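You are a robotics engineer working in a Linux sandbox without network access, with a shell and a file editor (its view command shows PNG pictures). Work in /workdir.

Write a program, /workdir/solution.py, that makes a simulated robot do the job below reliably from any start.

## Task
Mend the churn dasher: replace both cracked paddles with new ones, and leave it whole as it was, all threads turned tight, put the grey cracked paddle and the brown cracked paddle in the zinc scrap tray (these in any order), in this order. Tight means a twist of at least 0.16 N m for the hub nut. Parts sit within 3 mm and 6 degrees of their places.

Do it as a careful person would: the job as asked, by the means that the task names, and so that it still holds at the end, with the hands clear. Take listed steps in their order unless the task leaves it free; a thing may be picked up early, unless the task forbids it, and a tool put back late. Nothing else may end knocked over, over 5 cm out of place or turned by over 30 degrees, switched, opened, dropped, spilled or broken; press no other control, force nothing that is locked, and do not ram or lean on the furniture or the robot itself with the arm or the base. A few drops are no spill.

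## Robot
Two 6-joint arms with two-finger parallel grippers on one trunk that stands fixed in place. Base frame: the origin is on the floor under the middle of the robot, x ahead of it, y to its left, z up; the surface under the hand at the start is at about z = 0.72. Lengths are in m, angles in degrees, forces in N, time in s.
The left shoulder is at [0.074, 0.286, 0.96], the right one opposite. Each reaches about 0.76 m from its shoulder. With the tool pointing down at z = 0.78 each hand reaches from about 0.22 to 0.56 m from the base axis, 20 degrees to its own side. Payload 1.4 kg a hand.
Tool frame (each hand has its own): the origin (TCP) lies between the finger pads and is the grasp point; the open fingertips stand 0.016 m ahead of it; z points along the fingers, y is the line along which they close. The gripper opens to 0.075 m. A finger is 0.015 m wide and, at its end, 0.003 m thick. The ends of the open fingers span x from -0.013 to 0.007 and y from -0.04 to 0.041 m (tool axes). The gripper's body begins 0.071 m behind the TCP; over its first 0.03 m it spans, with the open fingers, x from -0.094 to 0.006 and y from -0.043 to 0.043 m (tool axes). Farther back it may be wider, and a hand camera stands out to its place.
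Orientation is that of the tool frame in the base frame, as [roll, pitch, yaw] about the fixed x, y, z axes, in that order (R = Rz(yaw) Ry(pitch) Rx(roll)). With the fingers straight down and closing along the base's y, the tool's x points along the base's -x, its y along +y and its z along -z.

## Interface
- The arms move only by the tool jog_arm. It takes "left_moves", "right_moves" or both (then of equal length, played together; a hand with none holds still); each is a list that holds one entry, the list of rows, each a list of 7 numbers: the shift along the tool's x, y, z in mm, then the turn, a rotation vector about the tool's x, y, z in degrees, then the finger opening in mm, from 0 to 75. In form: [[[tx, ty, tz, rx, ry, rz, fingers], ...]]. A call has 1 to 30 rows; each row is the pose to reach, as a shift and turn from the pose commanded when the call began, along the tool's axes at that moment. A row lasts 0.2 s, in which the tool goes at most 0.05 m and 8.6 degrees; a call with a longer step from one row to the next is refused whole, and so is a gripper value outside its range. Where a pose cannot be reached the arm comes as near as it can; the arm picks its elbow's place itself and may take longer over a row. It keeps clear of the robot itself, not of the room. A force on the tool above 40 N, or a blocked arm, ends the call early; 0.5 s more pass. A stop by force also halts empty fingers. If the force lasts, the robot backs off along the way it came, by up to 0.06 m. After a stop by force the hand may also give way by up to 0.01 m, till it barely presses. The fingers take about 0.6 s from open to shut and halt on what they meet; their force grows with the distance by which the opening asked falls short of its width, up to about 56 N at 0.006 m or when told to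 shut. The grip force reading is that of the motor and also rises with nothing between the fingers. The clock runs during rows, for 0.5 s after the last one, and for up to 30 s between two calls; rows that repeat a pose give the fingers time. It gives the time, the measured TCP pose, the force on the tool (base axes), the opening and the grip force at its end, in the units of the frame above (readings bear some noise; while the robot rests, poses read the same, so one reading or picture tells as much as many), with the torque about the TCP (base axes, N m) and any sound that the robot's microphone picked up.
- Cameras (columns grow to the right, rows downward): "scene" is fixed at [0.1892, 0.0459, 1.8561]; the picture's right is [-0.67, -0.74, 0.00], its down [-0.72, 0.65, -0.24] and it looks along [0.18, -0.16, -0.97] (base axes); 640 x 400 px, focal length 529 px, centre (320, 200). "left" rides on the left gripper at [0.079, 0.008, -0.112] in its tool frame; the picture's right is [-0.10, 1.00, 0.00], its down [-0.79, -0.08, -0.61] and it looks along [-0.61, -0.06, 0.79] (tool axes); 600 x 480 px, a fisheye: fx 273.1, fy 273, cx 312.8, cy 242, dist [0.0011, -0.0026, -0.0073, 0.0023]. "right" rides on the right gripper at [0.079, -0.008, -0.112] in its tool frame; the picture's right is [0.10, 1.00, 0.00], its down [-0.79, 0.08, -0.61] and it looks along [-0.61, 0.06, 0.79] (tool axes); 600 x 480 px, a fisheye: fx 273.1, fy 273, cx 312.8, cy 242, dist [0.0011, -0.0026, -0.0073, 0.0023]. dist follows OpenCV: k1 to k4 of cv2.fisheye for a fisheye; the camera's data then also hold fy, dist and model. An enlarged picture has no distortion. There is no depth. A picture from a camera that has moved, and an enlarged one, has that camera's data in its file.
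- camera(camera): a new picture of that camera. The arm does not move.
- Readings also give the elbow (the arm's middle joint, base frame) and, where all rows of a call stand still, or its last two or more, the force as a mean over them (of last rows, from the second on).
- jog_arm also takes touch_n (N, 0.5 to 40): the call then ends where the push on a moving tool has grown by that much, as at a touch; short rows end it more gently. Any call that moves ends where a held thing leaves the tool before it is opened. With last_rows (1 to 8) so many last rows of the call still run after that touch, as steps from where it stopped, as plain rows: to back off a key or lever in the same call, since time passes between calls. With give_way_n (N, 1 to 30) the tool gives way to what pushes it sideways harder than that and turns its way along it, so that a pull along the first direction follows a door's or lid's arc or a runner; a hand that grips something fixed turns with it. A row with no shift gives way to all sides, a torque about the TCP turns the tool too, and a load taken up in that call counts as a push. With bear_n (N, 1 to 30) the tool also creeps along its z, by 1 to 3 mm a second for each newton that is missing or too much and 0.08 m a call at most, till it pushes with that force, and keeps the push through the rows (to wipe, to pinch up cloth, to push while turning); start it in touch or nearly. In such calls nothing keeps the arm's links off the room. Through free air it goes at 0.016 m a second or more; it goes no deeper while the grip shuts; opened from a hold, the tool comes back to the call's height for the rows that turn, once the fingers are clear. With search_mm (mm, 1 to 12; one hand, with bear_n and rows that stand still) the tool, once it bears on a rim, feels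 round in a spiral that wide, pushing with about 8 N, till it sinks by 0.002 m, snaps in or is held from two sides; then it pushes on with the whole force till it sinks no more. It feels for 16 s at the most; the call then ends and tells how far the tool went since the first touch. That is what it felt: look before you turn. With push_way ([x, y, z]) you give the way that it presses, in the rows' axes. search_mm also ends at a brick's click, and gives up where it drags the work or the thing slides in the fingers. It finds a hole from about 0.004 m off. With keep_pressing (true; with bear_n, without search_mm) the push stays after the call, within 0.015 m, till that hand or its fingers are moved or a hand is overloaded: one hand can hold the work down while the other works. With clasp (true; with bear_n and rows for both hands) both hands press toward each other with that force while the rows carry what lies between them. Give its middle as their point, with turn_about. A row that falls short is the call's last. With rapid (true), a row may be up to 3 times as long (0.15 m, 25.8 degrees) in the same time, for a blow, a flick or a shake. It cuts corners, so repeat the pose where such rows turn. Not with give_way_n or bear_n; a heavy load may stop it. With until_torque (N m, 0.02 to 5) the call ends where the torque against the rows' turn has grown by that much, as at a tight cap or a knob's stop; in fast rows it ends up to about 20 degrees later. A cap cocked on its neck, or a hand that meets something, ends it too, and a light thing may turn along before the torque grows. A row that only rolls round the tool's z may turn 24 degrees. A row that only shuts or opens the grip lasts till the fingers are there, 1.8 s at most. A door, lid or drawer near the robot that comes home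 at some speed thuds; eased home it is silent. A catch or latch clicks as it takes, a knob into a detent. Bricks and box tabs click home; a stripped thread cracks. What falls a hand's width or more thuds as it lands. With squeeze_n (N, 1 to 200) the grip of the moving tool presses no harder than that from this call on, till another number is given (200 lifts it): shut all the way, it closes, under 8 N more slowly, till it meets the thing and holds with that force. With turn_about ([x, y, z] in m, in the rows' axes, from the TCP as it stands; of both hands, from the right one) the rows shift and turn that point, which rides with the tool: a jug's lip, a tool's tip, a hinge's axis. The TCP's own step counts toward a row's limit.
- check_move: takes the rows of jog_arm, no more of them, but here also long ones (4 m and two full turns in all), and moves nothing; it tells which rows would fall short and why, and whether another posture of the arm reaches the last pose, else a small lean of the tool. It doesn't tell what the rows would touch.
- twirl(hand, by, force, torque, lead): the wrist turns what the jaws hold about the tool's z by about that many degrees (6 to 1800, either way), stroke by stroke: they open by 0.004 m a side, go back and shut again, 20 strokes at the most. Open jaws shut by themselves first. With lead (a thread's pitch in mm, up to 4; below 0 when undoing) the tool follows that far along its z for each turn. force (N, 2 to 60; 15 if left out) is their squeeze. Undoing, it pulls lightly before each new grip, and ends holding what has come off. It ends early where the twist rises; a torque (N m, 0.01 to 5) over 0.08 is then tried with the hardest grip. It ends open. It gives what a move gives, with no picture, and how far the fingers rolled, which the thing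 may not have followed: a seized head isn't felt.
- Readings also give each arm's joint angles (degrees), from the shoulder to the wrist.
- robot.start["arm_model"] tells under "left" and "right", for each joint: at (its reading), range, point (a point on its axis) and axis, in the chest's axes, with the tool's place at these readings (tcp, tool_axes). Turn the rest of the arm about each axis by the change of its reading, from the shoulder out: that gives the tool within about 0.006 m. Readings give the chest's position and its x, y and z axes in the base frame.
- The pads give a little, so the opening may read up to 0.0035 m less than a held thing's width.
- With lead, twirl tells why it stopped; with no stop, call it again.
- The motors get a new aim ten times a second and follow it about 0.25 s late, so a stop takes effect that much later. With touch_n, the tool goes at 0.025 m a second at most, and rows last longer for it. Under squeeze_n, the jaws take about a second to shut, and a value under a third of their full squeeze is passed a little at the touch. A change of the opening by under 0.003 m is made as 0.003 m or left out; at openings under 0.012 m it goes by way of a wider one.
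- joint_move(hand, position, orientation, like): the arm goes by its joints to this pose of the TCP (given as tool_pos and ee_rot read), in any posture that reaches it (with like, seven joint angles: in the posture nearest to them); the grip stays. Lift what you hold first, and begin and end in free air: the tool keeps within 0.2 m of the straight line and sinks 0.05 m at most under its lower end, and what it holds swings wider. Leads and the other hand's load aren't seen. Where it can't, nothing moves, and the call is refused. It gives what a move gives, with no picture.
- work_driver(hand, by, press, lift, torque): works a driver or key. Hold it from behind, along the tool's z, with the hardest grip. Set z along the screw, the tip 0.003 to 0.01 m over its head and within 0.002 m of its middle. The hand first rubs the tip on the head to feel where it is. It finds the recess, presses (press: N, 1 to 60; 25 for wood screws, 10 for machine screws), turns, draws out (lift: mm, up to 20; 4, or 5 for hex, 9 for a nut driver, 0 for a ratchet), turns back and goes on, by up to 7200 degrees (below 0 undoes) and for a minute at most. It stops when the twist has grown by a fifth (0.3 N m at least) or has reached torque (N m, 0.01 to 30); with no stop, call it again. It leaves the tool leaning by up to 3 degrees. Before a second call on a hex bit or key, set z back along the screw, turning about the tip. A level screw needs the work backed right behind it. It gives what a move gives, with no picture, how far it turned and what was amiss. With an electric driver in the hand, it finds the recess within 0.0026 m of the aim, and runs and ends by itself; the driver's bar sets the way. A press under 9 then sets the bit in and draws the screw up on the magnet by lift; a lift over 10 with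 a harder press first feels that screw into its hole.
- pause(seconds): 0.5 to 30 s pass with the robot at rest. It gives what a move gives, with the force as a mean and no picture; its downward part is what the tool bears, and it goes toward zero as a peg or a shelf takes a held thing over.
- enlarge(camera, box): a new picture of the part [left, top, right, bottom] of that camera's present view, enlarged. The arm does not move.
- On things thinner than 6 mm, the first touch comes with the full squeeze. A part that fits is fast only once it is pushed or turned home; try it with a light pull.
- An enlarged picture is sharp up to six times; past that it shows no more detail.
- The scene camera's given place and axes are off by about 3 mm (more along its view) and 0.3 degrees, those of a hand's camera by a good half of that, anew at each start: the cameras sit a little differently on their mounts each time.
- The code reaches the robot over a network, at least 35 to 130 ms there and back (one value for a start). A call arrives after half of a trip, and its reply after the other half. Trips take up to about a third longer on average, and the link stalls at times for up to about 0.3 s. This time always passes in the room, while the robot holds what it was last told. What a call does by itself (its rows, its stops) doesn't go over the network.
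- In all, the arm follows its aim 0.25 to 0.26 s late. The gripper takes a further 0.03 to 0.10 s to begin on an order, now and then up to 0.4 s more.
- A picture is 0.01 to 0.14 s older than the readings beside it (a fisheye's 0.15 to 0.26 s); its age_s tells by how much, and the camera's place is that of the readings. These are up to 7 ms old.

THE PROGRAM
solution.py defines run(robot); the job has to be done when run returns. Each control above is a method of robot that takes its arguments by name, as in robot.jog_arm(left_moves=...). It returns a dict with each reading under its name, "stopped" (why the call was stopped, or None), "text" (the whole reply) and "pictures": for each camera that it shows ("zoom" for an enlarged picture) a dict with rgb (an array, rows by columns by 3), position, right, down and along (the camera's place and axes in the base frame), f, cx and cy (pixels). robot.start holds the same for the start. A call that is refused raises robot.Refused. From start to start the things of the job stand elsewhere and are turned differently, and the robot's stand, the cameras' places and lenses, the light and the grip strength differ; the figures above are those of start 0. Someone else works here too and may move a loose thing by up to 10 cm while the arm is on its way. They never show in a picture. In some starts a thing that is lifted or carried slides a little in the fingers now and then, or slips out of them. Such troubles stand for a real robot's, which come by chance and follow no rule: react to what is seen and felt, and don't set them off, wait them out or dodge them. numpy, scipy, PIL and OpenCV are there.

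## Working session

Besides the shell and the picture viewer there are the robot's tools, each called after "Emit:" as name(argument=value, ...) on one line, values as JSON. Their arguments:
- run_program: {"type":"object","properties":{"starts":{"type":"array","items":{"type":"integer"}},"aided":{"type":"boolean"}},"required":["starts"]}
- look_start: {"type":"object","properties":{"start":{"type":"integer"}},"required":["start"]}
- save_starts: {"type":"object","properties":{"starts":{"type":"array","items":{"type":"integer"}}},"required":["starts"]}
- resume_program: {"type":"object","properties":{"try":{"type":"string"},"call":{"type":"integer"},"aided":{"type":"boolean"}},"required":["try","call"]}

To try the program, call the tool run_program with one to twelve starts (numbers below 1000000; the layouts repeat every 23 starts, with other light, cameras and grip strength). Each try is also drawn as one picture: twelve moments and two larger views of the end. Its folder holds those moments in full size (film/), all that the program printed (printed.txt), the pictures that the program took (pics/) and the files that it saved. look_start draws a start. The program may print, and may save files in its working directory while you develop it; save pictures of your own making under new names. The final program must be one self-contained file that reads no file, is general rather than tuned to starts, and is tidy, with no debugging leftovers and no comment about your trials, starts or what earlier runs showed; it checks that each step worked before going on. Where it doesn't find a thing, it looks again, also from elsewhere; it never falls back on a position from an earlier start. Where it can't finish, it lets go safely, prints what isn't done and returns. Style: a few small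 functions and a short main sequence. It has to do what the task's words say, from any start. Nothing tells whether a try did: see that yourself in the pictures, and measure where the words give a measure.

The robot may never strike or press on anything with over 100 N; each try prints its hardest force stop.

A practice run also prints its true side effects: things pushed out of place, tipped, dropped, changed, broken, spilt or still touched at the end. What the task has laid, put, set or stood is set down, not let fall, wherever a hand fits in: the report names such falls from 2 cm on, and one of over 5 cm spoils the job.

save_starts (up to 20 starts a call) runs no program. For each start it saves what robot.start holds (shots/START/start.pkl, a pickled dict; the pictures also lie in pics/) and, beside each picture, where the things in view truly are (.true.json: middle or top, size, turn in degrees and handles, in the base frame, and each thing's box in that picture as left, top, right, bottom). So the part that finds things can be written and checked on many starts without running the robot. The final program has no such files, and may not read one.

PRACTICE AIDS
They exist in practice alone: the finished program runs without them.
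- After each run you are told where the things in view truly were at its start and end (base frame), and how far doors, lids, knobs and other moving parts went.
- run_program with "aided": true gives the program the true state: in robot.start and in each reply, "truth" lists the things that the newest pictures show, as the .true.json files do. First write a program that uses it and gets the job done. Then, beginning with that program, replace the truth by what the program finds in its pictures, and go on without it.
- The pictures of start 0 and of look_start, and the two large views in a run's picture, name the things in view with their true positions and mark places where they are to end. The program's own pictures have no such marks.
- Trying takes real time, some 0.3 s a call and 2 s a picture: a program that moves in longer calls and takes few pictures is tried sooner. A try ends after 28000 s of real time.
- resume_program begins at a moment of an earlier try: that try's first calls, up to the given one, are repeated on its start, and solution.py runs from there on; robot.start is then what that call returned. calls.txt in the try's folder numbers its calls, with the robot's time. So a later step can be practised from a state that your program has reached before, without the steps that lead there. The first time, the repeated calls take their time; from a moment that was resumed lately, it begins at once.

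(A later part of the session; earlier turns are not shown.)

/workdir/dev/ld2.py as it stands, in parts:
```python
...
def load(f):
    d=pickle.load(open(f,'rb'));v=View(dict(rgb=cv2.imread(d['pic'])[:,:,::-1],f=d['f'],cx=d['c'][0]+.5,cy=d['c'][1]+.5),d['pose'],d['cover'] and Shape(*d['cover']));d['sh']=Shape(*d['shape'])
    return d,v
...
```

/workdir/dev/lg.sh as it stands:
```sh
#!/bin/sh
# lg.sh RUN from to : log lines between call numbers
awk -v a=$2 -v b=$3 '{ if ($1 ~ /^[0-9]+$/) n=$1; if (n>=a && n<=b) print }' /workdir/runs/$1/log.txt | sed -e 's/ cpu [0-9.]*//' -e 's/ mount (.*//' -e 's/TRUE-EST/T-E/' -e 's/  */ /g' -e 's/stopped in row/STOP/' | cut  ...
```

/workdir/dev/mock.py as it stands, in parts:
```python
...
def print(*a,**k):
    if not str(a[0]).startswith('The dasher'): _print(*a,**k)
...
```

View /workdir/runs/018_start107/film.png

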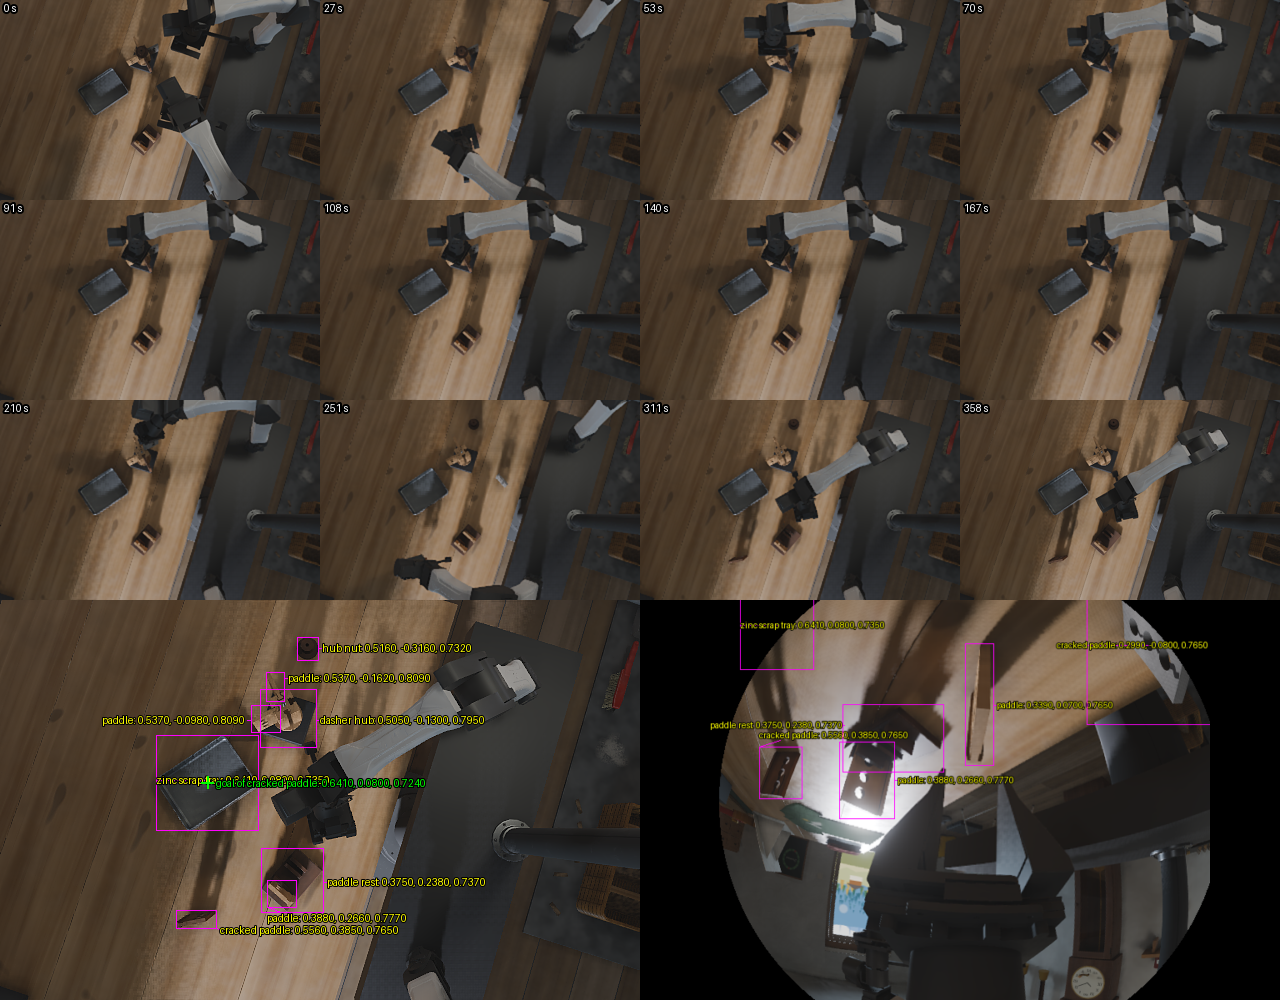

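```bash
cd /workdir/dev; sh lg.sh 018_start107 95 160 200; python3 - <<'EOF'
import pickle
L=pickle.load(open('/workdir/runs/018_start107/rec.pkl','rb'))
for i in range(100,168):
    n,k,r=L[i]
    if isinstance(r,dict) and n!='enlarge': print(i,n,list(k)[:1],r['right_tool_pos'],r['stopped'],[l for l in r['text'].split('\n') if not any(l.startswith(p) for p in('time','left_','right_','chest'))])
EOF
```

```text
95 192.6 r back_off<release<set_down<take_off 3 [518.2 -321.7 807.5|-179.9 12.6 -90.5] err (1.3 -0.4 -0.5|-0.0 -0.1 -0.3) q [63.] F [ 1. -0. -3.] Mz 0.00 op 59.6 
 LOOK hub nut #97 [0.59] n128 d(-0.4 0.1 -1.3|-0.2 -0.1 -1.9) 
===== take_out 0 at call 97
98 199.5 r travel<pick<take_out 8 [464.2 -170.4 898.3|179.8 30.5 -134.3] err (1.0 1.3 1.1|0.5 -0.1 0.2) q [90.] F [-1. -1. 1.] Mz 0.00 op 35.8 
 LOOK dasher #100 [0.73 0.68 0.25] n843 d(2.1 1.2 -1.1|0.3 -0.3 -0.1) off [-0.2 1.5 0.1 0.9 -1.1 1.8]
 LOOK grey paddle #101 [0.74 0.48] n249 d(-0.2 -0.3 0.5|0.0 -0.1 0.0) 
102 203.2 r move<descend<pick<take_out 3 [472.0 -163.5 874.9|-179.8 30.1 -134.4] err (-0.4 0.1 -0.8|-0.3 0.0 0.1) q [90.] F [-0. -0. 2.] Mz 0.04 op 35.8 
103 204.2 r move<descend<pick<take_out 2 [471.1 -163.8 857.3|179.8 30.5 -134.7] err (-1.4 -0.2 -0.4|0.2 0.1 0.0) q [93.] F [-0. 1. 1.] Mz 0.05 op 35.8 
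104 205.2 r move<descend<pick<take_out 2 [472.4 -165.3 839.8|-179.8 30.3 -134.7] err (-0.0 -1.7 0.1|-0.1 -0.1 -0.2) q [94.] F [-0. -0. 2.] Mz 0.01 op 35.8 
105 206.2 r fingers<pick<take_out 1 [472.0 -165.2 838.9|-179.9 30.3 -134.8] err (-0.4 -1.6 -0.8|-0.1 -0.0 -0.3) q [94.] F [-0. -1. 2.] Mz 0.04 op 8.1 
106 209.1 r pick<take_out 12 [472.7 -164.2 947.6|-180.0 30.3 -134.8] err (0.7 1.0 -1.3|-0.0 0.0 0.0) q [79.] F [ 3. 1. -1.] Mz 0.06 op 8.1 
 INSPECT grey paddle #108 [0.72 0.63 0.6 ] n188 d(-1.0 0.3 -0.3|0.2 0.2 0.4) 
109 214.5 r travel<set_down<take_out 15 [297.1 -70.2 844.6|-178.8 29.8 150.2] err (-3.3 -2.0 -0.9|-0.5 0.6 -0.0) q [103.] F [1. 0. 0.] Mz 0.02 op 8.1 
 INSPECT grey paddle #111 [0.74 0.65 0.62] n190 d(-0.1 0.0 -0.0|-0.0 0.0 -0.2) 
112 217.7 r move<set_down<take_out 5 [300.9 -67.4 809.3|-179.8 30.3 149.9] err (0.4 0.8 1.7|-0.0 -0.2 -0.0) q [106.] F [0. 0. 1.] Mz -0.04 op 8.1 
113 218.5 r set_down<take_out 4 [301.2 -67.8 809.3|-179.8 30.4 149.9] err (0.8 0.4 20.8|-0.1 -0.4 -0.1) q [106.] F [-1. 1. 1.] Mz 0.01 op 8.1 
114 219.2 r release<set_down<take_out 1 [297.4 -75.8 817.8|-177.3 30.3 150.9] err (-3.8 -8.0 8.4|-1.8 1.1 -0.2) q [105.] F [-0. -1. -2.] Mz -0.01 op 8.1 
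115 220.2 r fingers<release<set_down<take_out 1 [297.7 -75.4 818.0|-177.4 30.3 150.9] err (-3.5 -7.6 8.6|-1.8 1.1 -0.1) q [105.] F [-0. 1. -3.] Mz 0.02 op 36.1 
116 221.4 r back_off<release<set_down<take_out 3 [300.0 -72.4 871.7|-177.7 30.7 150.9] err (2.3 3.1 23.8|0.0 -0.5 0.2) q [99.] F [-0. -1. -2.] Mz 0.03 op 36.1 
117 222.1 r back_off<release<set_down<take_out 1 [285.7 -65.5 897.6|-177.7 30.8 151.1] err (-3.6 4.2 22.4|-0.1 -0.5 0.3) q [96.] F [ 0. -1. -2.] Mz 0.07 op 36.1 
 LOOK grey paddle #119 [0.86 0.48 0.34] n211 d(-6.4 -7.8 2.2|-0.4 0.1 -0.1) 
===== take_out 1 at call 119
120 229.1 r withdraw<travel<pick<take_out 16 [240.9 -500.8 1008.2|-179.6 2.1 149.9] err (0.9 -0.8 28.2|-1.4 -1.6 -0.1) q [79.] F [-0. 0. -2.] Mz -0.08 op 36.1 
121 234.9 l travel<pick<take_out 24 [459.9 -87.7 897.0|179.9 40.3 134.8] err (-2.8 -2.8 1.7|-0.4 -0.0 -0.5) q [59.] F [-5. 4. -1.] Mz -0.04 op 36.1 
 LOOK dasher #123 [0.59 0.39 0.32] n668 d(2.7 -1.3 1.0|-0.8 -0.5 0.1) off [ 0. 0.5 0.2 -1.6 -0.2 -3.2]
 LOOK brown paddle #124 [0.69 0.62 0.58] n179 d(-0.6 0.5 0.6|0.1 0.0 -0.3) 
125 238.5 l move<descend<pick<take_out 3 [473.6 -91.5 876.8|179.7 40.7 135.9] err (0.4 0.6 1.0|0.0 -0.2 0.3) q [57.] F [-2. 2. 1.] Mz -0.03 op 36.1 
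126 239.7 l move<descend<pick<take_out 3 [472.7 -91.1 857.8|179.9 40.5 136.0] err (-0.5 1.0 -0.1|0.1 -0.0 0.2) q [60.] F [ 2. -0. 0.] Mz 0.04 op 36.1 
127 240.6 l move<descend<pick<take_out 2 [473.0 -90.7 839.0|179.9 40.4 136.0] err (-0.2 1.4 -0.9|0.1 0.1 0.2) q [62.] F [-1. -0. 1.] Mz 0.02 op 36.1 
128 241.6 l fingers<pick<take_out 1 [472.5 -91.2 838.6|179.9 40.3 135.9] err (-0.7 0.9 -1.3|0.2 0.2 0.2) q [62.] F [ 0. -0. 2.] Mz 0.03 op 8.1 
129 244.6 l pick<take_out 12 [472.3 -91.0 944.0|180.0 39.4 135.8] err (-0.2 0.2 -4.6|0.6 0.7 -0.2) q [43.] F [-1. 2. -2.] Mz 0.02 op 8.1 
 INSPECT brown paddle #131 [0.68 0.67 0.65] n187 d(0.4 -0.5 0.8|0.2 0.3 -0.2) 
132 251.3 l travel<set_down<take_out 22 [543.2 381.5 840.5|179.2 39.4 -150.4] err (-1.6 -0.5 -3.3|0.1 0.8 -0.2) q [85.] F [ 1. -0. 1.] Mz -0.02 op 8.1 
 INSPECT brown paddle #134 [0.63 0.61 0.57] n187 d(0.1 0.0 0.0|0.1 -0.0 0.3) 
135 254.3 l move<set_down<take_out 4 [543.9 381.9 803.7|179.9 39.6 -150.0] err (-0.9 -0.2 -2.2|-0.2 0.4 0.2) q [87.] F [-1. 0. 0.] Mz 0.02 op 8.1 
136 255.4 l set_down<take_out 3 [549.5 383.6 796.1|-179.6 41.1 -150.0] err (4.8 1.5 9.3|0.2 -1.1 -0.2) q [88.] F [-3. -1. 7.] Mz 0.04 op 8.1 
137 256.2 l release<set_down<take_out 1 [550.0 382.6 796.9|-179.5 41.3 -149.8] err (0.4 -1.0 0.7|0.0 -0.2 0.1) q [88.] F [-1. -0. 3.] Mz 0.00 op 8.1 
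138 257.2 l fingers<release<set_down<take_out 1 [550.3 383.4 796.9|-179.4 41.4 -149.9] err (0.7 -0.2 0.7|0.0 -0.3 0.0) q [88.] F [ 0. -0. 1.] Mz 0.02 op 36.1 
139 258.4 l back_off<release<set_down<take_out 3 [553.2 382.3 831.0|-179.0 42.1 -149.6] err (3.0 -1.1 4.1|0.0 -0.7 -0.0) q [86.] F [ 1. -0. -2.] Mz -0.03 op 36.1 
140 259.5 l back_off<release<set_down<take_out 3 [539.6 377.8 851.6|-179.6 41.7 -149.9] err (0.9 0.8 -0.3|0.2 -0.2 0.1) q [88.] F [ 3. 0. -1.] Mz -0.03 op 36.1 
 LOOK brown paddle #142 [0.63 0.61 0.3 ] n295 d(3.4 0.2 0.4|0.2 -0.8 -0.2) 
===== fit_new 0 at call 142
143 263.7 l travel<pick<fit_new 9 [363.4 211.5 867.5|-179.9 20.9 156.8] err (2.4 0.1 1.1|-0.3 -0.6 -0.2) q [109.] F [ 3. -0. 0.] Mz 0.04 op 36.1 
 LOOK paddle rest #145 [0.61] n748 d(-2.2 1.5 -0.5|0.2 0.4 0.6) off [ 0. 0.6 -0. -1.7 -0.2 -3. ]
 LOOK new paddle #146 [0.7 0.55] n251 d(0.2 -0.1 0.0|-0.1 -0.2 -0.2) 
147 267.1 l move<descend<pick<fit_new 3 [365.3 209.5 842.6|179.9 19.9 156.9] err (-1.3 0.2 -0.7|0.2 0.0 -0.2) q [110.] F [1. 1. 2.] Mz -0.09 op 36.1 
148 268.2 l move<descend<pick<fit_new 2 [366.6 210.2 824.4|-179.9 19.8 157.4] err (-0.0 0.9 -0.9|0.0 0.2 0.2) q [112.] F [-2. 1. 2.] Mz -0.04 op 36.1 
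149 269.1 l move<descend<pick<fit_new 2 [366.6 207.6 807.4|180.0 19.7 157.0] err (-0.1 -1.6 0.1|0.1 0.3 -0.1) q [113.] F [1. 0. 2.] Mz -0.07 op 36.1 
150 270.1 l fingers<pick<fit_new 1 [366.0 208.5 806.0|179.7 19.7 156.9] err (-0.6 -0.8 -1.3|0.4 0.2 -0.1) q [113.] F [1. 1. 1.] Mz -0.02 op 8.1 
151 271.9 l pick<fit_new 6 [367.0 208.3 857.0|179.7 20.0 157.2] err (1.0 -0.2 1.0|-0.1 -0.3 0.3) q [108.] F [ 0. -0. -3.] Mz 0.01 op 8.1 
 INSPECT new paddle #153 [0.8 0.79 0.6 ] n175 d(-0.2 -0.3 0.6|0.6 -0.1 -0.0) 
154 275.2 l travel<set_down<fit_new 6 [344.6 65.6 844.5|-179.5 20.0 120.1] err (2.2 -1.4 0.4|-0.1 -0.2 -0.1) q [97.] F [1. 1. 0.] Mz 0.04 op 8.1 
 INSPECT new paddle #156 [0.71 0.61 0.57] n176 d(0.4 -1.4 -1.9|0.6 0.5 -0.1) 
157 278.3 l move<set_down<fit_new 4 [340.1 68.8 807.6|-179.3 20.5 120.1] err (-1.6 0.0 -0.4|-0.0 0.2 -0.3) q [102.] F [-2. -0. 1.] Mz 0.04 op 8.1 
158 279.7 l set_down<fit_new 4 [340.6 68.8 793.8|-179.6 20.3 120.5] err (-1.1 0.0 4.7|0.3 0.1 0.2) q [103.] F [ 0. -1. 6.] Mz -0.05 op 8.1 
159 280.4 l release<set_down<fit_new 1 [341.8 70.1 793.9|-179.6 20.3 120.6] err (1.2 1.3 0.1|0.0 -0.0 0.1) q [103.] F [-1. -0. 4.] Mz 0.00 op 8.1 
160 281.4 l fingers<release<set_down<fit_new 1 [340.1 70.3 792.3|-179.6 20.2 120.7] err (-0.5 1.5 -1.5|0.1 0.1 0.2) q [103.] F [ 0. -0. 1.] Mz -0.02 op 36.1 
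102 jog_arm ['right_moves'] [0.4721, -0.1604, 0.877] None ["right joints allow a turn about the tool's z of: [150.0, -90.0]"]
103 jog_arm ['right_moves'] [0.4718, -0.1618, 0.8594] None ["right joints allow a turn about the tool's z of: [150.0, -90.0]"]
104 jog_arm ['right_moves'] [0.4731, -0.1623, 0.8419] None ["right joints allow a turn about the tool's z of: [150.0, -90.0]"]
105 jog_arm ['right_moves'] [0.4728, -0.1624, 0.841] None ["right joints allow a turn about the tool's z of: [150.0, -90.0]"]
106 jog_arm ['right_moves'] [0.4721, -0.1631, 0.9504] None ["right joints allow a turn about the tool's z of: [150.0, -90.0]"]
107 pause ['seconds'] [0.4723, -0.1636, 0.9507] None []
109 jog_arm ['right_moves'] [0.2945, -0.0634, 0.8459] None ["right joints allow a turn about the tool's z of: [30.0, -210.0]"]
110 pause ['seconds'] [0.2945, -0.0634, 0.8459] None []
112 jog_arm ['right_moves'] [0.2996, -0.0612, 0.8107] None ["right joints allow a turn about the tool's z of: [30.0, 0.0]"]
113 jog_arm ['right_moves'] [0.2996, -0.0613, 0.8106] None ["right hand out of reach, approached as far as the arm can: row 1 (row 1: the arm would meet the robot's body; short by 0.004 m and 0.0 degrees)", "right joints allow a turn about the tool's z of: [30.0, 0.0]"]
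114 jog_arm ['right_moves'] [0.2954, -0.0691, 0.8188] None ["right joints allow a turn about the tool's z of: [30.0, -210.0]"]
115 jog_arm ['right_moves'] [0.2957, -0.0687, 0.819] None ["right joints allow a turn about the tool's z of: [30.0, -210.0]"]
116 jog_arm ['right_moves'] [0.2981, -0.0671, 0.8729] None ["right joints allow a turn about the tool's z of: [30.0, -210.0]"]
117 jog_arm ['right_moves'] [0.2835, -0.0605, 0.8987] None ["right joints allow a turn about the tool's z of: [30.0, -210.0]"]
118 pause ['seconds'] [0.2836, -0.0604, 0.8987] None []
120 jog_arm ['right_moves'] [0.2346, -0.5028, 1.0078] None ["right joints allow a turn about the tool's z of: [140.0, -100.0]"]
121 jog_arm ['left_moves'] [0.2345, -0.5035, 1.0088] None ["left joints allow a turn about the tool's z of: [110.0, -120.0]"]
122 pause ['seconds'] [0.2345, -0.5035, 1.0089] None []
125 jog_arm ['left_moves'] [0.2346, -0.5035, 1.0091] None ["left joints allow a turn about the tool's z of: [110.0, -120.0]"]
126 jog_arm ['left_moves'] [0.2346, -0.5036, 1.0091] None ["left joints allow a turn about the tool's z of: [110.0, -120.0]"]
127 jog_arm ['left_moves'] [0.2346, -0.5036, 1.0092] None ["left joints allow a turn about the tool's z of: [110.0, -120.0]"]
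128 jog_arm ['left_moves'] [0.2346, -0.5036, 1.0093] None ["left joints allow a turn about the tool's z of: [110.0, -120.0]"]
129 jog_arm ['left_moves'] [0.2346, -0.5037, 1.0097] None ["left joints allow a turn about the tool's z of: [110.0, -120.0]"]
130 pause ['seconds'] [0.2346, -0.5037, 1.0098] None []
132 jog_arm ['left_moves'] [0.2347, -0.5038, 1.0101] None ["left joints allow a turn about the tool's z of: [140.0, -100.0]"]
133 pause ['seconds'] [0.2347, -0.5038, 1.0102] None []
135 jog_arm ['left_moves'] [0.2345, -0.504, 1.0102] None ["left joints allow a turn about the tool's z of: [140.0, -100.0]"]
136 jog_arm ['left_moves'] [0.2345, -0.504, 1.0102] None ["left joints allow a turn about the tool's z of: [130.0, -100.0]"]
137 jog_arm ['left_moves'] [0.2345, -0.504, 1.0102] None ["left joints allow a turn about the tool's z of: [130.0, -100.0]"]
138 jog_arm ['left_moves'] [0.2345, -0.504, 1.0103] None ["left joints allow a turn about the tool's z of: [130.0, -100.0]"]
139 jog_arm ['left_moves'] [0.2346, -0.504, 1.0103] None ["left joints allow a turn about the tool's z of: [130.0, -100.0]"]
140 jog_arm ['left_moves'] [0.2346, -0.504, 1.0104] None ["left joints allow a turn about the tool's z of: [140.0, -100.0]"]
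141 pause ['seconds'] [0.2346, -0.504, 1.0104] None []
143 jog_arm ['left_moves'] [0.2346, -0.5041, 1.0106] None ["left joints allow a turn about the tool's z of: [110.0, -130.0]"]
144 pause ['seconds'] [0.2346, -0.5041, 1.0106] None []
147 jog_arm ['left_moves'] [0.2346, -0.5041, 1.0107] None ["left joints allow a turn about the tool's z of: [110.0, -130.0]"]
148 jog_arm ['left_moves'] [0.2345, -0.504, 1.0107] None ["left joints allow a turn about the tool's z of: [110.0, -130.0]"]
149 jog_arm ['left_moves'] [0.2345, -0.504, 1.0107] None ["left joints allow a turn about the tool's z of: [110.0, -130.0]"]
150 jog_arm ['left_moves'] [0.2345, -0.504, 1.0107] None ["left joints allow a turn about the tool's z of: [110.0, -130.0]"]
151 jog_arm ['left_moves'] [0.2345, -0.504, 1.0108] None ["left joints allow a turn about the tool's z of: [110.0, -130.0]"]
152 pause ['seconds'] [0.2345, -0.5041, 1.0108] None []
154 jog_arm ['left_moves'] [0.2345, -0.5041, 1.0109] None ["left joints allow a turn about the tool's z of: [90.0, -150.0]"]
155 pause ['seconds'] [0.2346, -0.5041, 1.011] None []
157 jog_arm ['left_moves'] [0.2346, -0.5041, 1.011] None ["left joints allow a turn about the tool's z of: [90.0, -150.0]"]
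158 jog_arm ['left_moves'] [0.2346, -0.5041, 1.0111] None ["left joints allow a turn about the tool's z of: [90.0, -150.0]"]
159 jog_arm ['left_moves'] [0.2346, -0.5041, 1.0111] None ["left joints allow a turn about the tool's z of: [90.0, -150.0]"]
160 jog_arm ['left_moves'] [0.2346, -0.5041, 1.0111] None ["left joints allow a turn about the tool's z of: [90.0, -150.0]"]
161 jog_arm ['left_moves'] [0.2346, -0.5041, 1.0112] None ["left joints allow a turn about the tool's z of: [90.0, -150.0]"]
162 jog_arm ['left_moves'] [0.2346, -0.5041, 1.0112] None ["left joints allow a turn about the tool's z of: [90.0, -150.0]"]
163 pause ['seconds'] [0.2346, -0.5041, 1.0112] None []
165 jog_arm ['left_moves'] [0.2346, -0.5043, 1.0113] None ["left joints allow a turn about the tool's z of: [100.0, -140.0]"]
166 jog_arm ['right_moves'] [0.3506, 0.0723, 0.8798] None ["right joints allow a turn about the tool's z of: [200.0, -40.0]"]
167 pause ['seconds'] [0.3505, 0.0723, 0.8795] None []
```

```bash
cd /workdir/dev; python3 - <<'EOF'
import pickle,glob,collections,re
C=collections.Counter()
for f in sorted(glob.glob('/workdir/runs/*/rec.pkl')):
    try: L=pickle.load(open(f,'rb'))
    except Exception as e: continue
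    for i,l in enumerate(L):
        try: n,k,r=l
        except: continue
        if isinstance(r,str): print(f.split('/')[-2],i,n,'REF',r[:100]);continue
        if isinstance(r,dict):
            for t in r.get('text','').split('\n'):
                if 'out of reach' in t or 'short by' in t:
                    s='left' if t.startswith('left') else 'right'
                    print(f.split('/')[-2],i,n,r[s+'_tool_pos'],r[s+'_ee_rot'],t[45:250])
                if n!='start' and not any(t.startswith(p) for p in('time','left_','right_','chest')): C[re.sub(r'-?[\d.]+','#',t)[:140]]+=1
for k,v in C.most_common(40): print(v,k)
EOF
grep -l "check_move" *.py ../runs/*/solution.py | head
```

```text
018_start107 113 jog_arm [0.2996, -0.0613, 0.8106] [179.1, 31.2, 150.9]  the arm can: row 1 (row 1: the arm would meet the robot's body; short by 0.004 m and 0.0 degrees)
018_start107 172 jog_arm REF row 1 steps farther than a row can; nothing moved
018_start107 179 jog_arm REF row 1 steps farther than a row can; nothing moved
018_start107 186 jog_arm REF row 1 steps farther than a row can; nothing moved
018_start107 209 jog_arm REF row 1 steps farther than a row can; nothing moved
018_start107 232 jog_arm REF row 1 steps farther than a row can; nothing moved
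10809 right joints allow a turn about the tool's z of: [#, #]
3899 # times; it has an f, cx and cy of its own
2141 left joints allow a turn about the tool's z of: [#, #]
43 stopped in row # (right hand): the torque grew by the amount asked; the commanded pose is now the measured one
30 stops so far: #, the hardest at # N
10 stopped in row # (right hand): the force on the tool changed by as much as was asked; the commanded pose now lies on the row's line, as far 
4 the right forearm leant on something, up to # N
3 stopped in row # (right hand): the held thing left the tool; the commanded pose is now the measured one
2 the right tool went since the first touch: [#, #, #]
1 stopped in row # (right hand): the force on the tool passed its limit at # N (the readings are from after the stop); the commanded pose is n
1 stopped in row # (left hand): the held thing left the tool; the commanded pose is now the measured one
1 right hand out of reach, approached as far as the arm can: row # (row #: the arm would meet the robot's body; short by # m and # degrees)
```

```bash
cd /workdir/dev; sh lg.sh 018_start102 215 300 200
```

```text
217 356.0 r move<enter<mate<fit_new 3 [424.7 -149.1 939.2|-179.4 33.2 135.3] err (-1.2 -0.8 -0.4|-0.2 0.3 0.1) q [79.] F [ 0. -0. 1.] Mz 0.03 op 8.0 
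218 356.9 r move<enter<mate<fit_new 1 [424.7 -148.5 938.8|-179.5 33.2 135.1] err (-1.3 -0.2 -0.9|-0.1 0.2 -0.1) q [79.] F [-0. -1. 0.] Mz 0.02 op 8.0 
219 358.0 r enter<mate<fit_new 3 [425.7 -149.7 932.5|-179.6 33.3 135.3] err (-0.2 -1.4 5.9|-0.1 0.1 0.1) q [81.] F [0. 2. 7.] Mz -0.05 op 8.0 
220 359.0 r move<enter<mate<fit_new 2 [426.7 -148.4 940.0|-180.0 33.5 135.0] err (0.8 -0.5 0.4|-0.0 -0.2 0.1) q [79.] F [-1. -2. -2.] Mz 0.04 op 8.0 
221 360.2 r enter<mate<fit_new 3 [426.4 -147.5 932.5|179.7 33.8 135.0] err (0.4 0.4 5.8|-0.1 -0.6 0.2) q [81.] F [3. 2. 6.] Mz 0.00 op 8.0 
222 361.2 r move<enter<mate<fit_new 2 [425.0 -147.6 940.7|-179.9 33.2 135.0] err (0.1 0.2 1.0|0.1 0.1 -0.0) q [79.] F [-2. -2. -2.] Mz -0.06 op 8.0 
223 362.6 r enter<mate<fit_new 4 [424.9 -148.6 932.6|180.0 33.3 134.8] err (-0.1 -0.7 6.0|0.1 -0.1 -0.1) q [81.] F [0. 2. 6.] Mz 0.00 op 8.0 
224 363.5 r move<enter<mate<fit_new 2 [427.4 -150.0 939.7|-179.5 33.2 135.1] err (-0.1 -0.6 0.1|-0.2 0.3 -0.1) q [79.] F [-2. -0. -2.] Mz -0.06 op 8.0 
225 364.7 r enter<mate<fit_new 3 [427.5 -149.8 931.9|-179.7 33.3 135.2] err (0.0 -0.4 5.3|-0.1 0.1 0.1) q [80.] F [1. 2. 6.] Mz -0.01 op 8.0 
226 365.7 r move<enter<mate<fit_new 2 [424.3 -145.9 940.7|-179.6 33.2 135.3] err (-1.2 0.9 1.1|-0.1 0.2 0.2) q [79.] F [ 1. -0. -2.] Mz 0.03 op 8.0 
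227 366.4 r move<enter<mate<fit_new 1 [425.9 -146.9 940.3|179.6 33.3 134.7] err (0.5 -0.1 0.7|0.4 -0.3 0.0) q [79.] F [3. 3. 1.] Mz 0.02 op 8.0 
228 367.6 r enter<mate<fit_new 3 [426.3 -146.2 932.4|179.5 33.5 134.6] err (0.9 0.6 5.8|0.3 -0.5 0.0) q [81.] F [0. 0. 3.] Mz 0.01 op 8.0 
229 368.6 r move<enter<mate<fit_new 2 [425.0 -146.8 941.2|179.9 33.3 134.8] err (0.1 0.1 1.6|0.2 -0.1 -0.1) q [79.] F [-3. -1. -3.] Mz 0.03 op 8.0 
230 369.4 r move<enter<mate<fit_new 1 [425.1 -146.4 939.1|180.0 33.5 135.0] err (0.2 0.4 -0.5|-0.0 -0.2 0.1) q [79.] F [1. 1. 1.] Mz -0.01 op 8.0 
231 370.6 r enter<mate<fit_new 3 [424.8 -148.0 932.2|-179.6 33.5 135.0] err (-0.1 -1.1 5.6|-0.3 0.0 -0.1) q [81.] F [0. 2. 8.] Mz 0.00 op 8.0 
232 371.5 r move<enter<mate<fit_new 2 [429.2 -149.2 940.0|180.0 33.2 134.6] err (1.3 -0.8 0.4|0.2 -0.0 -0.2) q [79.] F [-4. -1. -1.] Mz -0.04 op 8.0 
233 372.3 r move<enter<mate<fit_new 1 [427.0 -149.7 937.9|-179.3 33.1 135.3] err (-0.9 -1.3 -1.8|-0.2 0.5 -0.0) q [79.] F [2. 1. 1.] Mz -0.04 op 8.0 
234 373.5 r enter<mate<fit_new 3 [427.9 -148.2 932.6|-179.6 33.6 135.5] err (-0.1 0.1 6.0|-0.4 -0.1 0.4) q [80.] F [-1. -1. 3.] Mz 0.07 op 8.0 
235 374.5 r move<enter<mate<fit_new 2 [425.2 -147.6 937.5|-179.7 33.2 135.3] err (0.3 -1.3 -2.2|-0.0 0.2 0.2) q [79.] F [ 0. -1. -2.] Mz 0.02 op 8.0 
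236 375.2 r move<enter<mate<fit_new 1 [425.3 -145.2 941.2|179.6 33.4 134.7] err (0.4 1.1 1.5|0.3 -0.4 -0.0) q [79.] F [ 1. -0. -2.] Mz 0.00 op 8.0 
237 376.6 r enter<mate<fit_new 4 [425.4 -145.3 932.3|179.5 33.5 134.5] err (0.5 1.1 5.7|0.3 -0.5 -0.1) q [81.] F [-1. 0. 4.] Mz -0.01 op 8.0 
238 377.6 r move<enter<mate<fit_new 2 [424.2 -146.9 940.0|-179.7 33.5 135.1] err (-0.2 -0.0 0.4|-0.2 -0.1 -0.0) q [79.] F [ 0. 0. -2.] Mz -0.07 op 8.0 
239 378.8 r enter<mate<fit_new 3 [424.3 -146.3 931.4|179.9 33.3 134.8] err (-0.1 0.6 4.8|0.1 -0.2 -0.1) q [81.] F [1. 1. 6.] Mz -0.03 op 8.0 
240 379.7 r move<enter<mate<fit_new 2 [423.6 -149.6 937.6|-179.8 33.3 134.9] err (-0.3 0.3 -2.0|-0.0 0.1 -0.1) q [80.] F [ 2. 1. -3.] Mz 0.01 op 8.0 
241 380.5 r move<enter<mate<fit_new 1 [423.7 -149.9 939.8|180.0 33.4 134.8] err (-0.2 0.0 0.2|0.0 -0.2 -0.1) q [80.] F [-1. 0. -2.] Mz -0.02 op 8.0 
242 381.7 r enter<mate<fit_new 3 [424.2 -149.2 932.5|179.8 33.2 135.1] err (0.2 0.6 5.9|0.3 -0.1 0.3) q [82.] F [-0. 0. 5.] Mz -0.01 op 8.0 
243 382.7 r move<enter<mate<fit_new 2 [426.2 -150.1 939.7|-179.6 33.3 135.1] err (-0.2 -1.2 0.0|-0.2 0.2 -0.0) q [79.] F [-3. -2. -2.] Mz 0.01 op 8.0 
244 383.8 r enter<mate<fit_new 3 [427.0 -147.9 931.6|-179.9 33.8 135.1] err (0.5 0.9 5.0|-0.3 -0.4 0.1) q [81.] F [-0. 1. 6.] Mz -0.01 op 8.0 
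245 384.8 r move<enter<mate<fit_new 2 [425.5 -150.3 940.0|-179.7 33.2 135.4] err (-0.4 0.5 0.4|-0.0 0.1 0.4) q [80.] F [-1. 0. -2.] Mz -0.01 op 8.0 
246 386.0 r enter<mate<fit_new 3 [426.4 -150.3 932.5|179.6 33.1 134.7] err (0.5 0.6 5.8|0.4 -0.2 -0.0) q [81.] F [0. 2. 6.] Mz 0.02 op 8.0 
247 387.0 r move<enter<mate<fit_new 2 [424.7 -148.6 939.8|-180.0 33.2 134.9] err (1.2 -1.2 0.2|0.2 0.0 -0.0) q [80.] F [-2. -2. -1.] Mz 0.03 op 8.0 
248 387.7 r move<enter<mate<fit_new 1 [423.7 -146.7 939.4|179.9 33.2 135.0] err (0.3 0.6 -0.2|0.2 -0.0 0.1) q [80.] F [-0. -1. -2.] Mz 0.07 op 8.0 
249 388.9 r enter<mate<fit_new 3 [422.6 -144.7 932.2|-179.8 34.1 135.2] err (-0.8 2.6 5.5|-0.5 -0.5 0.1) q [81.] F [-0. 1. 5.] Mz 0.05 op 8.0 
250 389.9 r move<enter<mate<fit_new 2 [424.1 -144.5 939.9|-179.8 33.6 135.2] err (-1.3 2.3 0.2|-0.2 -0.2 0.2) q [79.] F [-4. -3. -2.] Mz -0.03 op 8.0 
251 390.8 r move<enter<mate<fit_new 1 [425.2 -146.7 938.9|-179.6 33.4 135.2] err (-0.2 0.2 -0.7|-0.2 0.1 0.1) q [79.] F [ 0. 1. -1.] Mz 0.00 op 8.0 
252 391.9 r enter<mate<fit_new 3 [425.5 -147.2 931.6|-179.8 33.5 135.2] err (0.0 -0.3 4.9|-0.2 -0.1 0.2) q [81.] F [2. 1. 8.] Mz -0.07 op 8.0 
253 392.9 r move<enter<mate<fit_new 2 [424.4 -151.8 939.4|-179.5 33.0 135.0] err (-0.1 -0.9 -0.3|-0.0 0.4 -0.2) q [80.] F [ 2. 2. -1.] Mz -0.05 op 8.0 
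254 394.1 r enter<mate<fit_new 3 [425.5 -150.9 932.8|-180.0 33.8 135.1] err (1.0 -0.0 6.2|-0.3 -0.4 0.2) q [81.] F [2. 3. 8.] Mz -0.07 op 8.0 
255 395.1 r move<enter<mate<fit_new 2 [423.2 -145.7 939.6|-180.0 33.3 135.0] err (-0.2 1.7 -0.0|0.0 -0.1 0.0) q [79.] F [-4. -4. -2.] Mz 0.08 op 8.0 
256 395.8 r move<enter<mate<fit_new 1 [423.7 -146.3 940.2|-180.0 33.3 135.1] err (0.2 1.0 0.5|0.1 -0.1 0.2) q [80.] F [ 2. 3. -0.] Mz 0.00 op 8.0 
257 397.0 r enter<mate<fit_new 3 [423.2 -147.2 932.5|-179.8 33.3 135.1] err (-0.2 0.2 5.8|-0.0 0.0 0.1) q [81.] F [0. 3. 7.] Mz -0.07 op 8.0 
258 398.4 r mate<fit_new 4 [423.0 -148.5 966.2|-180.0 33.3 134.8] err (-0.2 -1.4 1.5|0.1 -0.1 -0.2) q [75.] F [-2. -1. -4.] Mz 0.05 op 8.0 
259 401.1 r travel<set_down<set_aside<mate<fit 10 [269.6 -246.7 850.9|179.9 33.1 119.0] err (-0.7 -1.3 0.3|-0.1 -0.2 -0.3) q [130.] F [-0. -0. 0.] Mz 0.06 op 8.0 
 INSPECT new paddle #261 [0.65 0.55 0.53] n195 d(2.3 -3.9 0.8|-2.6 -1.4 -0.4) 
262 404.4 r move<set_down<set_aside<mate<fit_n 5 [268.4 -243.6 811.3|-179.6 30.0 120.0] err (-0.5 -0.4 -0.6|-0.2 0.3 0.0) q [135.] F [2. 1. 1.] Mz 0.02 op 8.0 
263 405.6 r set_down<set_aside<mate<fit_new 3 [268.5 -244.9 801.0|-179.4 30.1 120.2] err (-0.3 -1.8 8.1|-0.3 0.4 0.2) q [136.] F [-4. -1. 16.] Mz -0.03 op 8.0 
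264 406.4 r release<set_down<set_aside<mate<fi 1 [268.7 -245.2 801.8|-179.4 30.1 120.2] err (0.2 -0.2 0.8|0.0 0.0 -0.0) q [136.] F [-1. 0. 4.] Mz -0.03 op 8.0 
265 407.3 r fingers<release<set_down<set_aside 1 [268.5 -245.1 801.6|-179.4 30.0 120.2] err (0.0 -0.2 0.6|0.1 0.0 -0.1) q [136.] F [-1. 1. 2.] Mz 0.03 op 35.9 
266 408.5 r back_off<release<set_down<set_asid 3 [273.4 -241.9 835.2|179.2 30.0 119.5] err (4.9 3.2 3.6|0.6 -1.0 0.0) q [132.] F [ 2. 1. -1.] Mz 0.01 op 35.9 
267 409.7 r back_off<release<set_down<set_asid 3 [267.6 -234.5 863.1|179.2 29.9 119.4] err (3.9 1.9 4.2|0.6 -1.0 -0.0) q [128.] F [ 0. -2. -1.] Mz 0.03 op 35.9 
 LOOK new paddle #269 [0.79 0.75 0.29] n207 d(0.3 0.8 2.1|-0.2 0.5 0.1) 
!!! the new paddle does not go in
270 412.2 r travel<pick<fit_new 1 [264.0 -233.5 855.4|-179.5 29.9 120.2] err (1.0 0.3 -0.1|0.1 -0.1 -0.2) q [128.] F [ 1. -1. 1.] Mz 0.00 op 35.9 
 LOOK new paddle #272 [0.81 0.29 0.27] n277 d(-0.1 0.4 0.4|0.0 -0.2 0.2) 
273 414.9 r move<descend<pick<fit_new 3 [267.2 -242.8 834.5|-179.5 30.2 120.5] err (-0.5 -0.6 -0.0|-0.3 -0.0 -0.1) q [132.] F [0. 1. 0.] Mz -0.06 op 35.9 
274 415.9 r move<descend<pick<fit_new 2 [267.6 -241.9 816.3|-179.6 30.0 120.5] err (-0.1 0.3 -0.2|-0.0 -0.0 -0.0) q [134.] F [ 0. -1. 2.] Mz 0.03 op 35.9 
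275 416.9 r move<descend<pick<fit_new 2 [267.8 -242.3 798.9|-179.7 30.0 120.5] err (0.1 -0.1 0.4|0.0 -0.1 0.0) q [136.] F [-1. 3. 2.] Mz -0.11 op 35.9 
276 417.9 r fingers<pick<fit_new 1 [266.8 -243.0 797.5|-179.3 30.0 120.7] err (-0.9 -0.7 -1.0|-0.1 0.2 0.0) q [136.] F [-0. 0. 1.] Mz 0.01 op 8.0 
277 419.6 r pick<fit_new 6 [268.3 -241.1 848.8|180.0 29.7 120.6] err (1.5 1.9 1.4|0.6 -0.4 0.3) q [130.] F [ 0. -1. -1.] Mz 0.05 op 8.0 
 INSPECT new paddle #279 [0.65 0.56 0.54] n193 d(0.5 -0.4 -0.7|0.1 -0.1 0.0) 
280 424.2 r travel<mate<fit_new 11 [421.9 -147.2 949.2|-179.9 29.9 136.1] err (-0.3 -2.2 -0.4|0.5 0.3 0.5) q [77.] F [-2. -2. 0.] Mz 0.00 op 8.0 
 LOOK dasher #282 [0.7] n637 d(-0.2 -0.2 0.2|-0.1 0.0 0.1) off [ 0.2 1. 0.5 1.9 1.5 -1.7]
 INSPECT new paddle #283 [0.67 0.52 0.5 ] n186 d(-0.1 -0.0 -0.1|0.0 0.1 0.2) 
284 428.1 r move<enter<mate<fit_new 4 [421.8 -144.5 935.2|-179.8 30.9 135.6] err (-0.3 0.3 0.4|-0.3 -0.3 -0.0) q [79.] F [-1. -1. 0.] Mz 0.06 op 8.0 
285 429.3 r enter<mate<fit_new 3 [422.4 -144.6 922.6|-179.5 30.6 135.6] err (0.3 0.2 0.7|-0.3 0.1 -0.1) q [81.] F [-0. 0. 1.] Mz -0.01 op 8.0 
286 430.4 r enter<mate<fit_new 3 [422.5 -144.6 910.9|-179.6 30.6 135.6] err (0.2 0.2 1.0|-0.2 0.0 -0.1) q [83.] F [1. 1. 1.] Mz -0.02 op 8.0 
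287 434.1 r press_home<mate<fit_new 9 [422.5 -144.9 839.0|-179.4 30.6 135.6] err (-0.0 -0.3 4.5|-0.1 0.1 -0.1) q [92.] F [-0. 0. 4.] Mz -0.03 op 8.0 
288 434.8 r release<mate<fit_new 1 [422.4 -145.0 839.4|-179.4 30.6 135.6] err (-0.1 -0.1 0.4|0.0 0.0 -0.0) q [92.] F [-1. 0. 3.] Mz 0.01 op 8.0 
289 435.8 r fingers<release<mate<fit_new 1 [421.7 -145.8 837.1|-179.0 30.4 135.8] err (-0.7 -0.9 -1.9|-0.2 0.3 -0.0) q [92.] F [-2. -1. -0.] Mz 0.01 op 35.9 
290 437.0 r back_off<release<mate<fit_new 3 [424.5 -144.6 870.2|-179.5 30.5 135.4] err (2.8 1.2 3.1|0.3 -0.4 -0.1) q [88.] F [ 0. 0. -1.] Mz 0.01 op 35.9 
291 438.2 r back_off<release<mate<fit_new 3 [417.3 -138.9 896.7|-179.6 30.6 135.3] err (2.6 -0.4 2.4|0.3 -0.5 -0.2) q [85.] F [-0. -1. -2.] Mz 0.06 op 35.9 
 LOOK dasher #293 [0.68 0.66 0.64] n886 d(-0.1 0.5 -0.3|-0.1 -0.0 -0.2) off [ 0.2 0.9 0.6 1.8 1.5 -1.6]
 GAUGE new paddle #294 [0.89 0.54 0.5 ] n249 d(-0.4 0.2 0.6|-0.2 -0.0 0.0) => 0.6 
===== screw_on_nut at call 294
295 445.2 r travel<pick<screw_on_nut 16 [478.6 -358.3 809.8|-179.7 17.4 -104.6] err (-0.1 -1.5 3.1|-0.2 -0.4 0.1) q [79.] F [0. 1. 1.] Mz 0.04 op 60.1 
 LOOK hub nut #297 [0.57] n127 d(-0.1 0.2 -1.6|-0.5 -0.0 -0.4) 
298 448.0 r move<descend<pick<screw_on_nut 4 [481.0 -353.0 782.7|-179.8 17.1 -105.1] err (0.9 -2.5 0.7|-0.0 -0.2 -0.0) q [80.] F [ 0. -1. 1.] Mz 0.03 op 60.1 
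299 448.8 r move<descend<pick<screw_on_nut 1 [480.7 -352.0 782.6|-179.9 17.1 -105.1] err (0.6 -1.6 0.6|-0.0 -0.1 0.0) q [80.] F [-1. -0. 1.] Mz 0.03 op 60.1 
300 449.9 r move<descend<pick<screw_on_nut 3 [480.5 -351.0 764.4|-179.8 17.1 -105.0] err (0.4 -0.5 0.5|-0.0 -0.2 0.1) q [81.] F [ 0. -0. 2.] Mz 0.07 op 60.1 
```

```bash
cd /workdir/dev; sh lg.sh 018_start102 196 217 200; sh lg.sh 018_start102 258 262 200; ls ../runs/018_start102/ov | grep -E '^(20|21|26)' | grep jpg; cat t33.py
```

```text
196 324.6 l release<set_down<fit_new 1 [271.8 -140.9 797.4|180.0 17.7 120.1] err (0.1 0.0 0.3|0.0 -0.0 -0.0) q [59.] F [ 1. -2. 4.] Mz -0.02 op 8.2 
197 325.5 l fingers<release<set_down<fit_new 1 [271.5 -140.4 796.5|180.0 17.5 120.1] err (-0.2 0.5 -0.5|0.2 0.1 -0.0) q [59.] F [0. 0. 1.] Mz -0.05 op 36.1 
198 326.7 l back_off<release<set_down<fit_new 3 [271.9 -142.0 827.1|179.9 17.7 120.1] err (0.4 -1.6 0.6|-0.1 -0.1 0.1) q [55.] F [-0. 0. -1.] Mz 0.04 op 36.1 
199 327.9 l back_off<release<set_down<fit_new 3 [269.3 -135.6 855.1|179.9 17.6 120.0] err (0.8 -0.4 -0.5|-0.0 -0.1 -0.0) q [55.] F [-3. 4. -2.] Mz 0.02 op 36.1 
 LOOK new paddle #201 [0.63 0.5 0.28] n256 d(-0.5 -0.3 -2.1|-0.1 -0.4 0.2) 
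202 335.2 l withdraw<travel<pick<fit_new 26 [241.0 501.6 980.0|179.2 -0.1 -150.0] err (1.0 1.6 0.0|0.7 0.5 -0.0) q [79.] F [3. 2. 2.] Mz 0.03 op 36.1 
203 338.8 r travel<pick<fit_new 14 [276.9 -146.5 854.8|-178.2 29.8 -58.4] err (0.7 5.1 3.5|0.7 -1.0 0.5) q [118.] F [ 2. -2. -1.] Mz 0.03 op 35.9 
 LOOK new paddle #205 [0.68 0.67 0.61] n280 d(-4.2 4.2 2.5|0.2 0.9 0.8) 
206 341.5 r move<descend<pick<fit_new 3 [267.0 -139.8 831.3|179.3 30.5 -59.7] err (-0.7 -0.8 -1.1|-0.0 0.3 -0.3) q [120.] F [ 1. -1. 2.] Mz -0.06 op 35.9 
207 342.5 r move<descend<pick<fit_new 2 [268.1 -139.1 814.4|179.4 30.4 -59.6] err (0.5 -0.1 0.0|-0.1 0.3 -0.3) q [122.] F [ 2. -1. 0.] Mz 0.01 op 35.9 
208 343.4 r move<descend<pick<fit_new 2 [267.8 -140.0 797.0|-179.9 30.3 -58.8] err (0.1 -1.0 0.6|0.1 -0.3 0.2) q [124.] F [0. 0. 1.] Mz -0.03 op 35.9 
209 344.6 r fingers<pick<fit_new 1 [267.0 -140.0 796.5|179.8 30.3 -58.9] err (-0.6 -1.0 0.1|0.0 -0.1 0.3) q [124.] F [-1. -0. 1.] Mz -0.03 op 8.0 
210 346.4 r pick<fit_new 6 [269.7 -139.2 848.5|-179.2 30.1 -58.2] err (2.7 0.8 2.0|0.3 -0.8 0.2) q [119.] F [-1. -1. -2.] Mz -0.02 op 8.0 
 INSPECT new paddle #212 [0.7 0.66 0.65] n192 d(0.3 -0.9 0.6|-0.1 -0.3 -0.2) 
213 352.3 r travel<mate<fit_new 18 [424.3 -146.7 949.6|179.6 30.0 135.9] err (1.6 0.3 -0.4|-0.1 0.2 0.1) q [77.] F [-4. -2. -2.] Mz 0.04 op 8.0 
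 LOOK dasher #215 [0.71 0.7 ] n635 d(0.4 -1.1 -0.0|-0.6 -0.1 -0.1) off [ 0.2 1. 0.4 1.9 1.5 -1.7]
 INSPECT new paddle #216 [0.58 0.55 0.54] n198 d(-4.4 4.1 -4.9|2.2 1.8 0.9) 
217 356.0 r move<enter<mate<fit_new 3 [424.7 -149.1 939.2|-179.4 33.2 135.3] err (-1.2 -0.8 -0.4|-0.2 0.3 0.1) q [79.] F [ 0. -0. 1.] Mz 0.03 op 8.0 
258 398.4 r mate<fit_new 4 [423.0 -148.5 966.2|-180.0 33.3 134.8] err (-0.2 -1.4 1.5|0.1 -0.1 -0.2) q [75.] F [-2. -1. -4.] Mz 0.05 op 8.0 
259 401.1 r travel<set_down<set_aside<mate<fit 10 [269.6 -246.7 850.9|179.9 33.1 119.0] err (-0.7 -1.3 0.3|-0.1 -0.2 -0.3) q [130.] F [-0. -0. 0.] Mz 0.06 op 8.0 
 INSPECT new paddle #261 [0.65 0.55 0.53] n195 d(2.3 -3.9 0.8|-2.6 -1.4 -0.4) 
262 404.4 r move<set_down<set_aside<mate<fit_n 5 [268.4 -243.6 811.3|-179.6 30.0 120.0] err (-0.5 -0.4 -0.6|-0.2 0.3 0.0) q [135.] F [2. 1. 1.] Mz 0.02 op 8.0 
201_look_new_paddle.jpg
205_look_new_paddle.jpg
212_inspect_new_paddle.jpg
215_look_dasher.jpg
216_inspect_new_paddle.jpg
261_inspect_new_paddle.jpg
269_look_new_paddle.jpg
exec(open('ld2.py').read())
ims=[]
for a in sys.argv[1:]:
    r,n=a.split('/');f=glob.glob('/workdir/runs/%s/ov/%s*.pkl'%(r if '_' in r else '013_start'+r,n))[0];d,v=load(f);im=draw(v,[(d['sh'],d['fit'])]);cv2.putText(im,a,(5,30),0,1,(0,255,255),2);ims.append(im)
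tile(ims,'../v/a.png')
```

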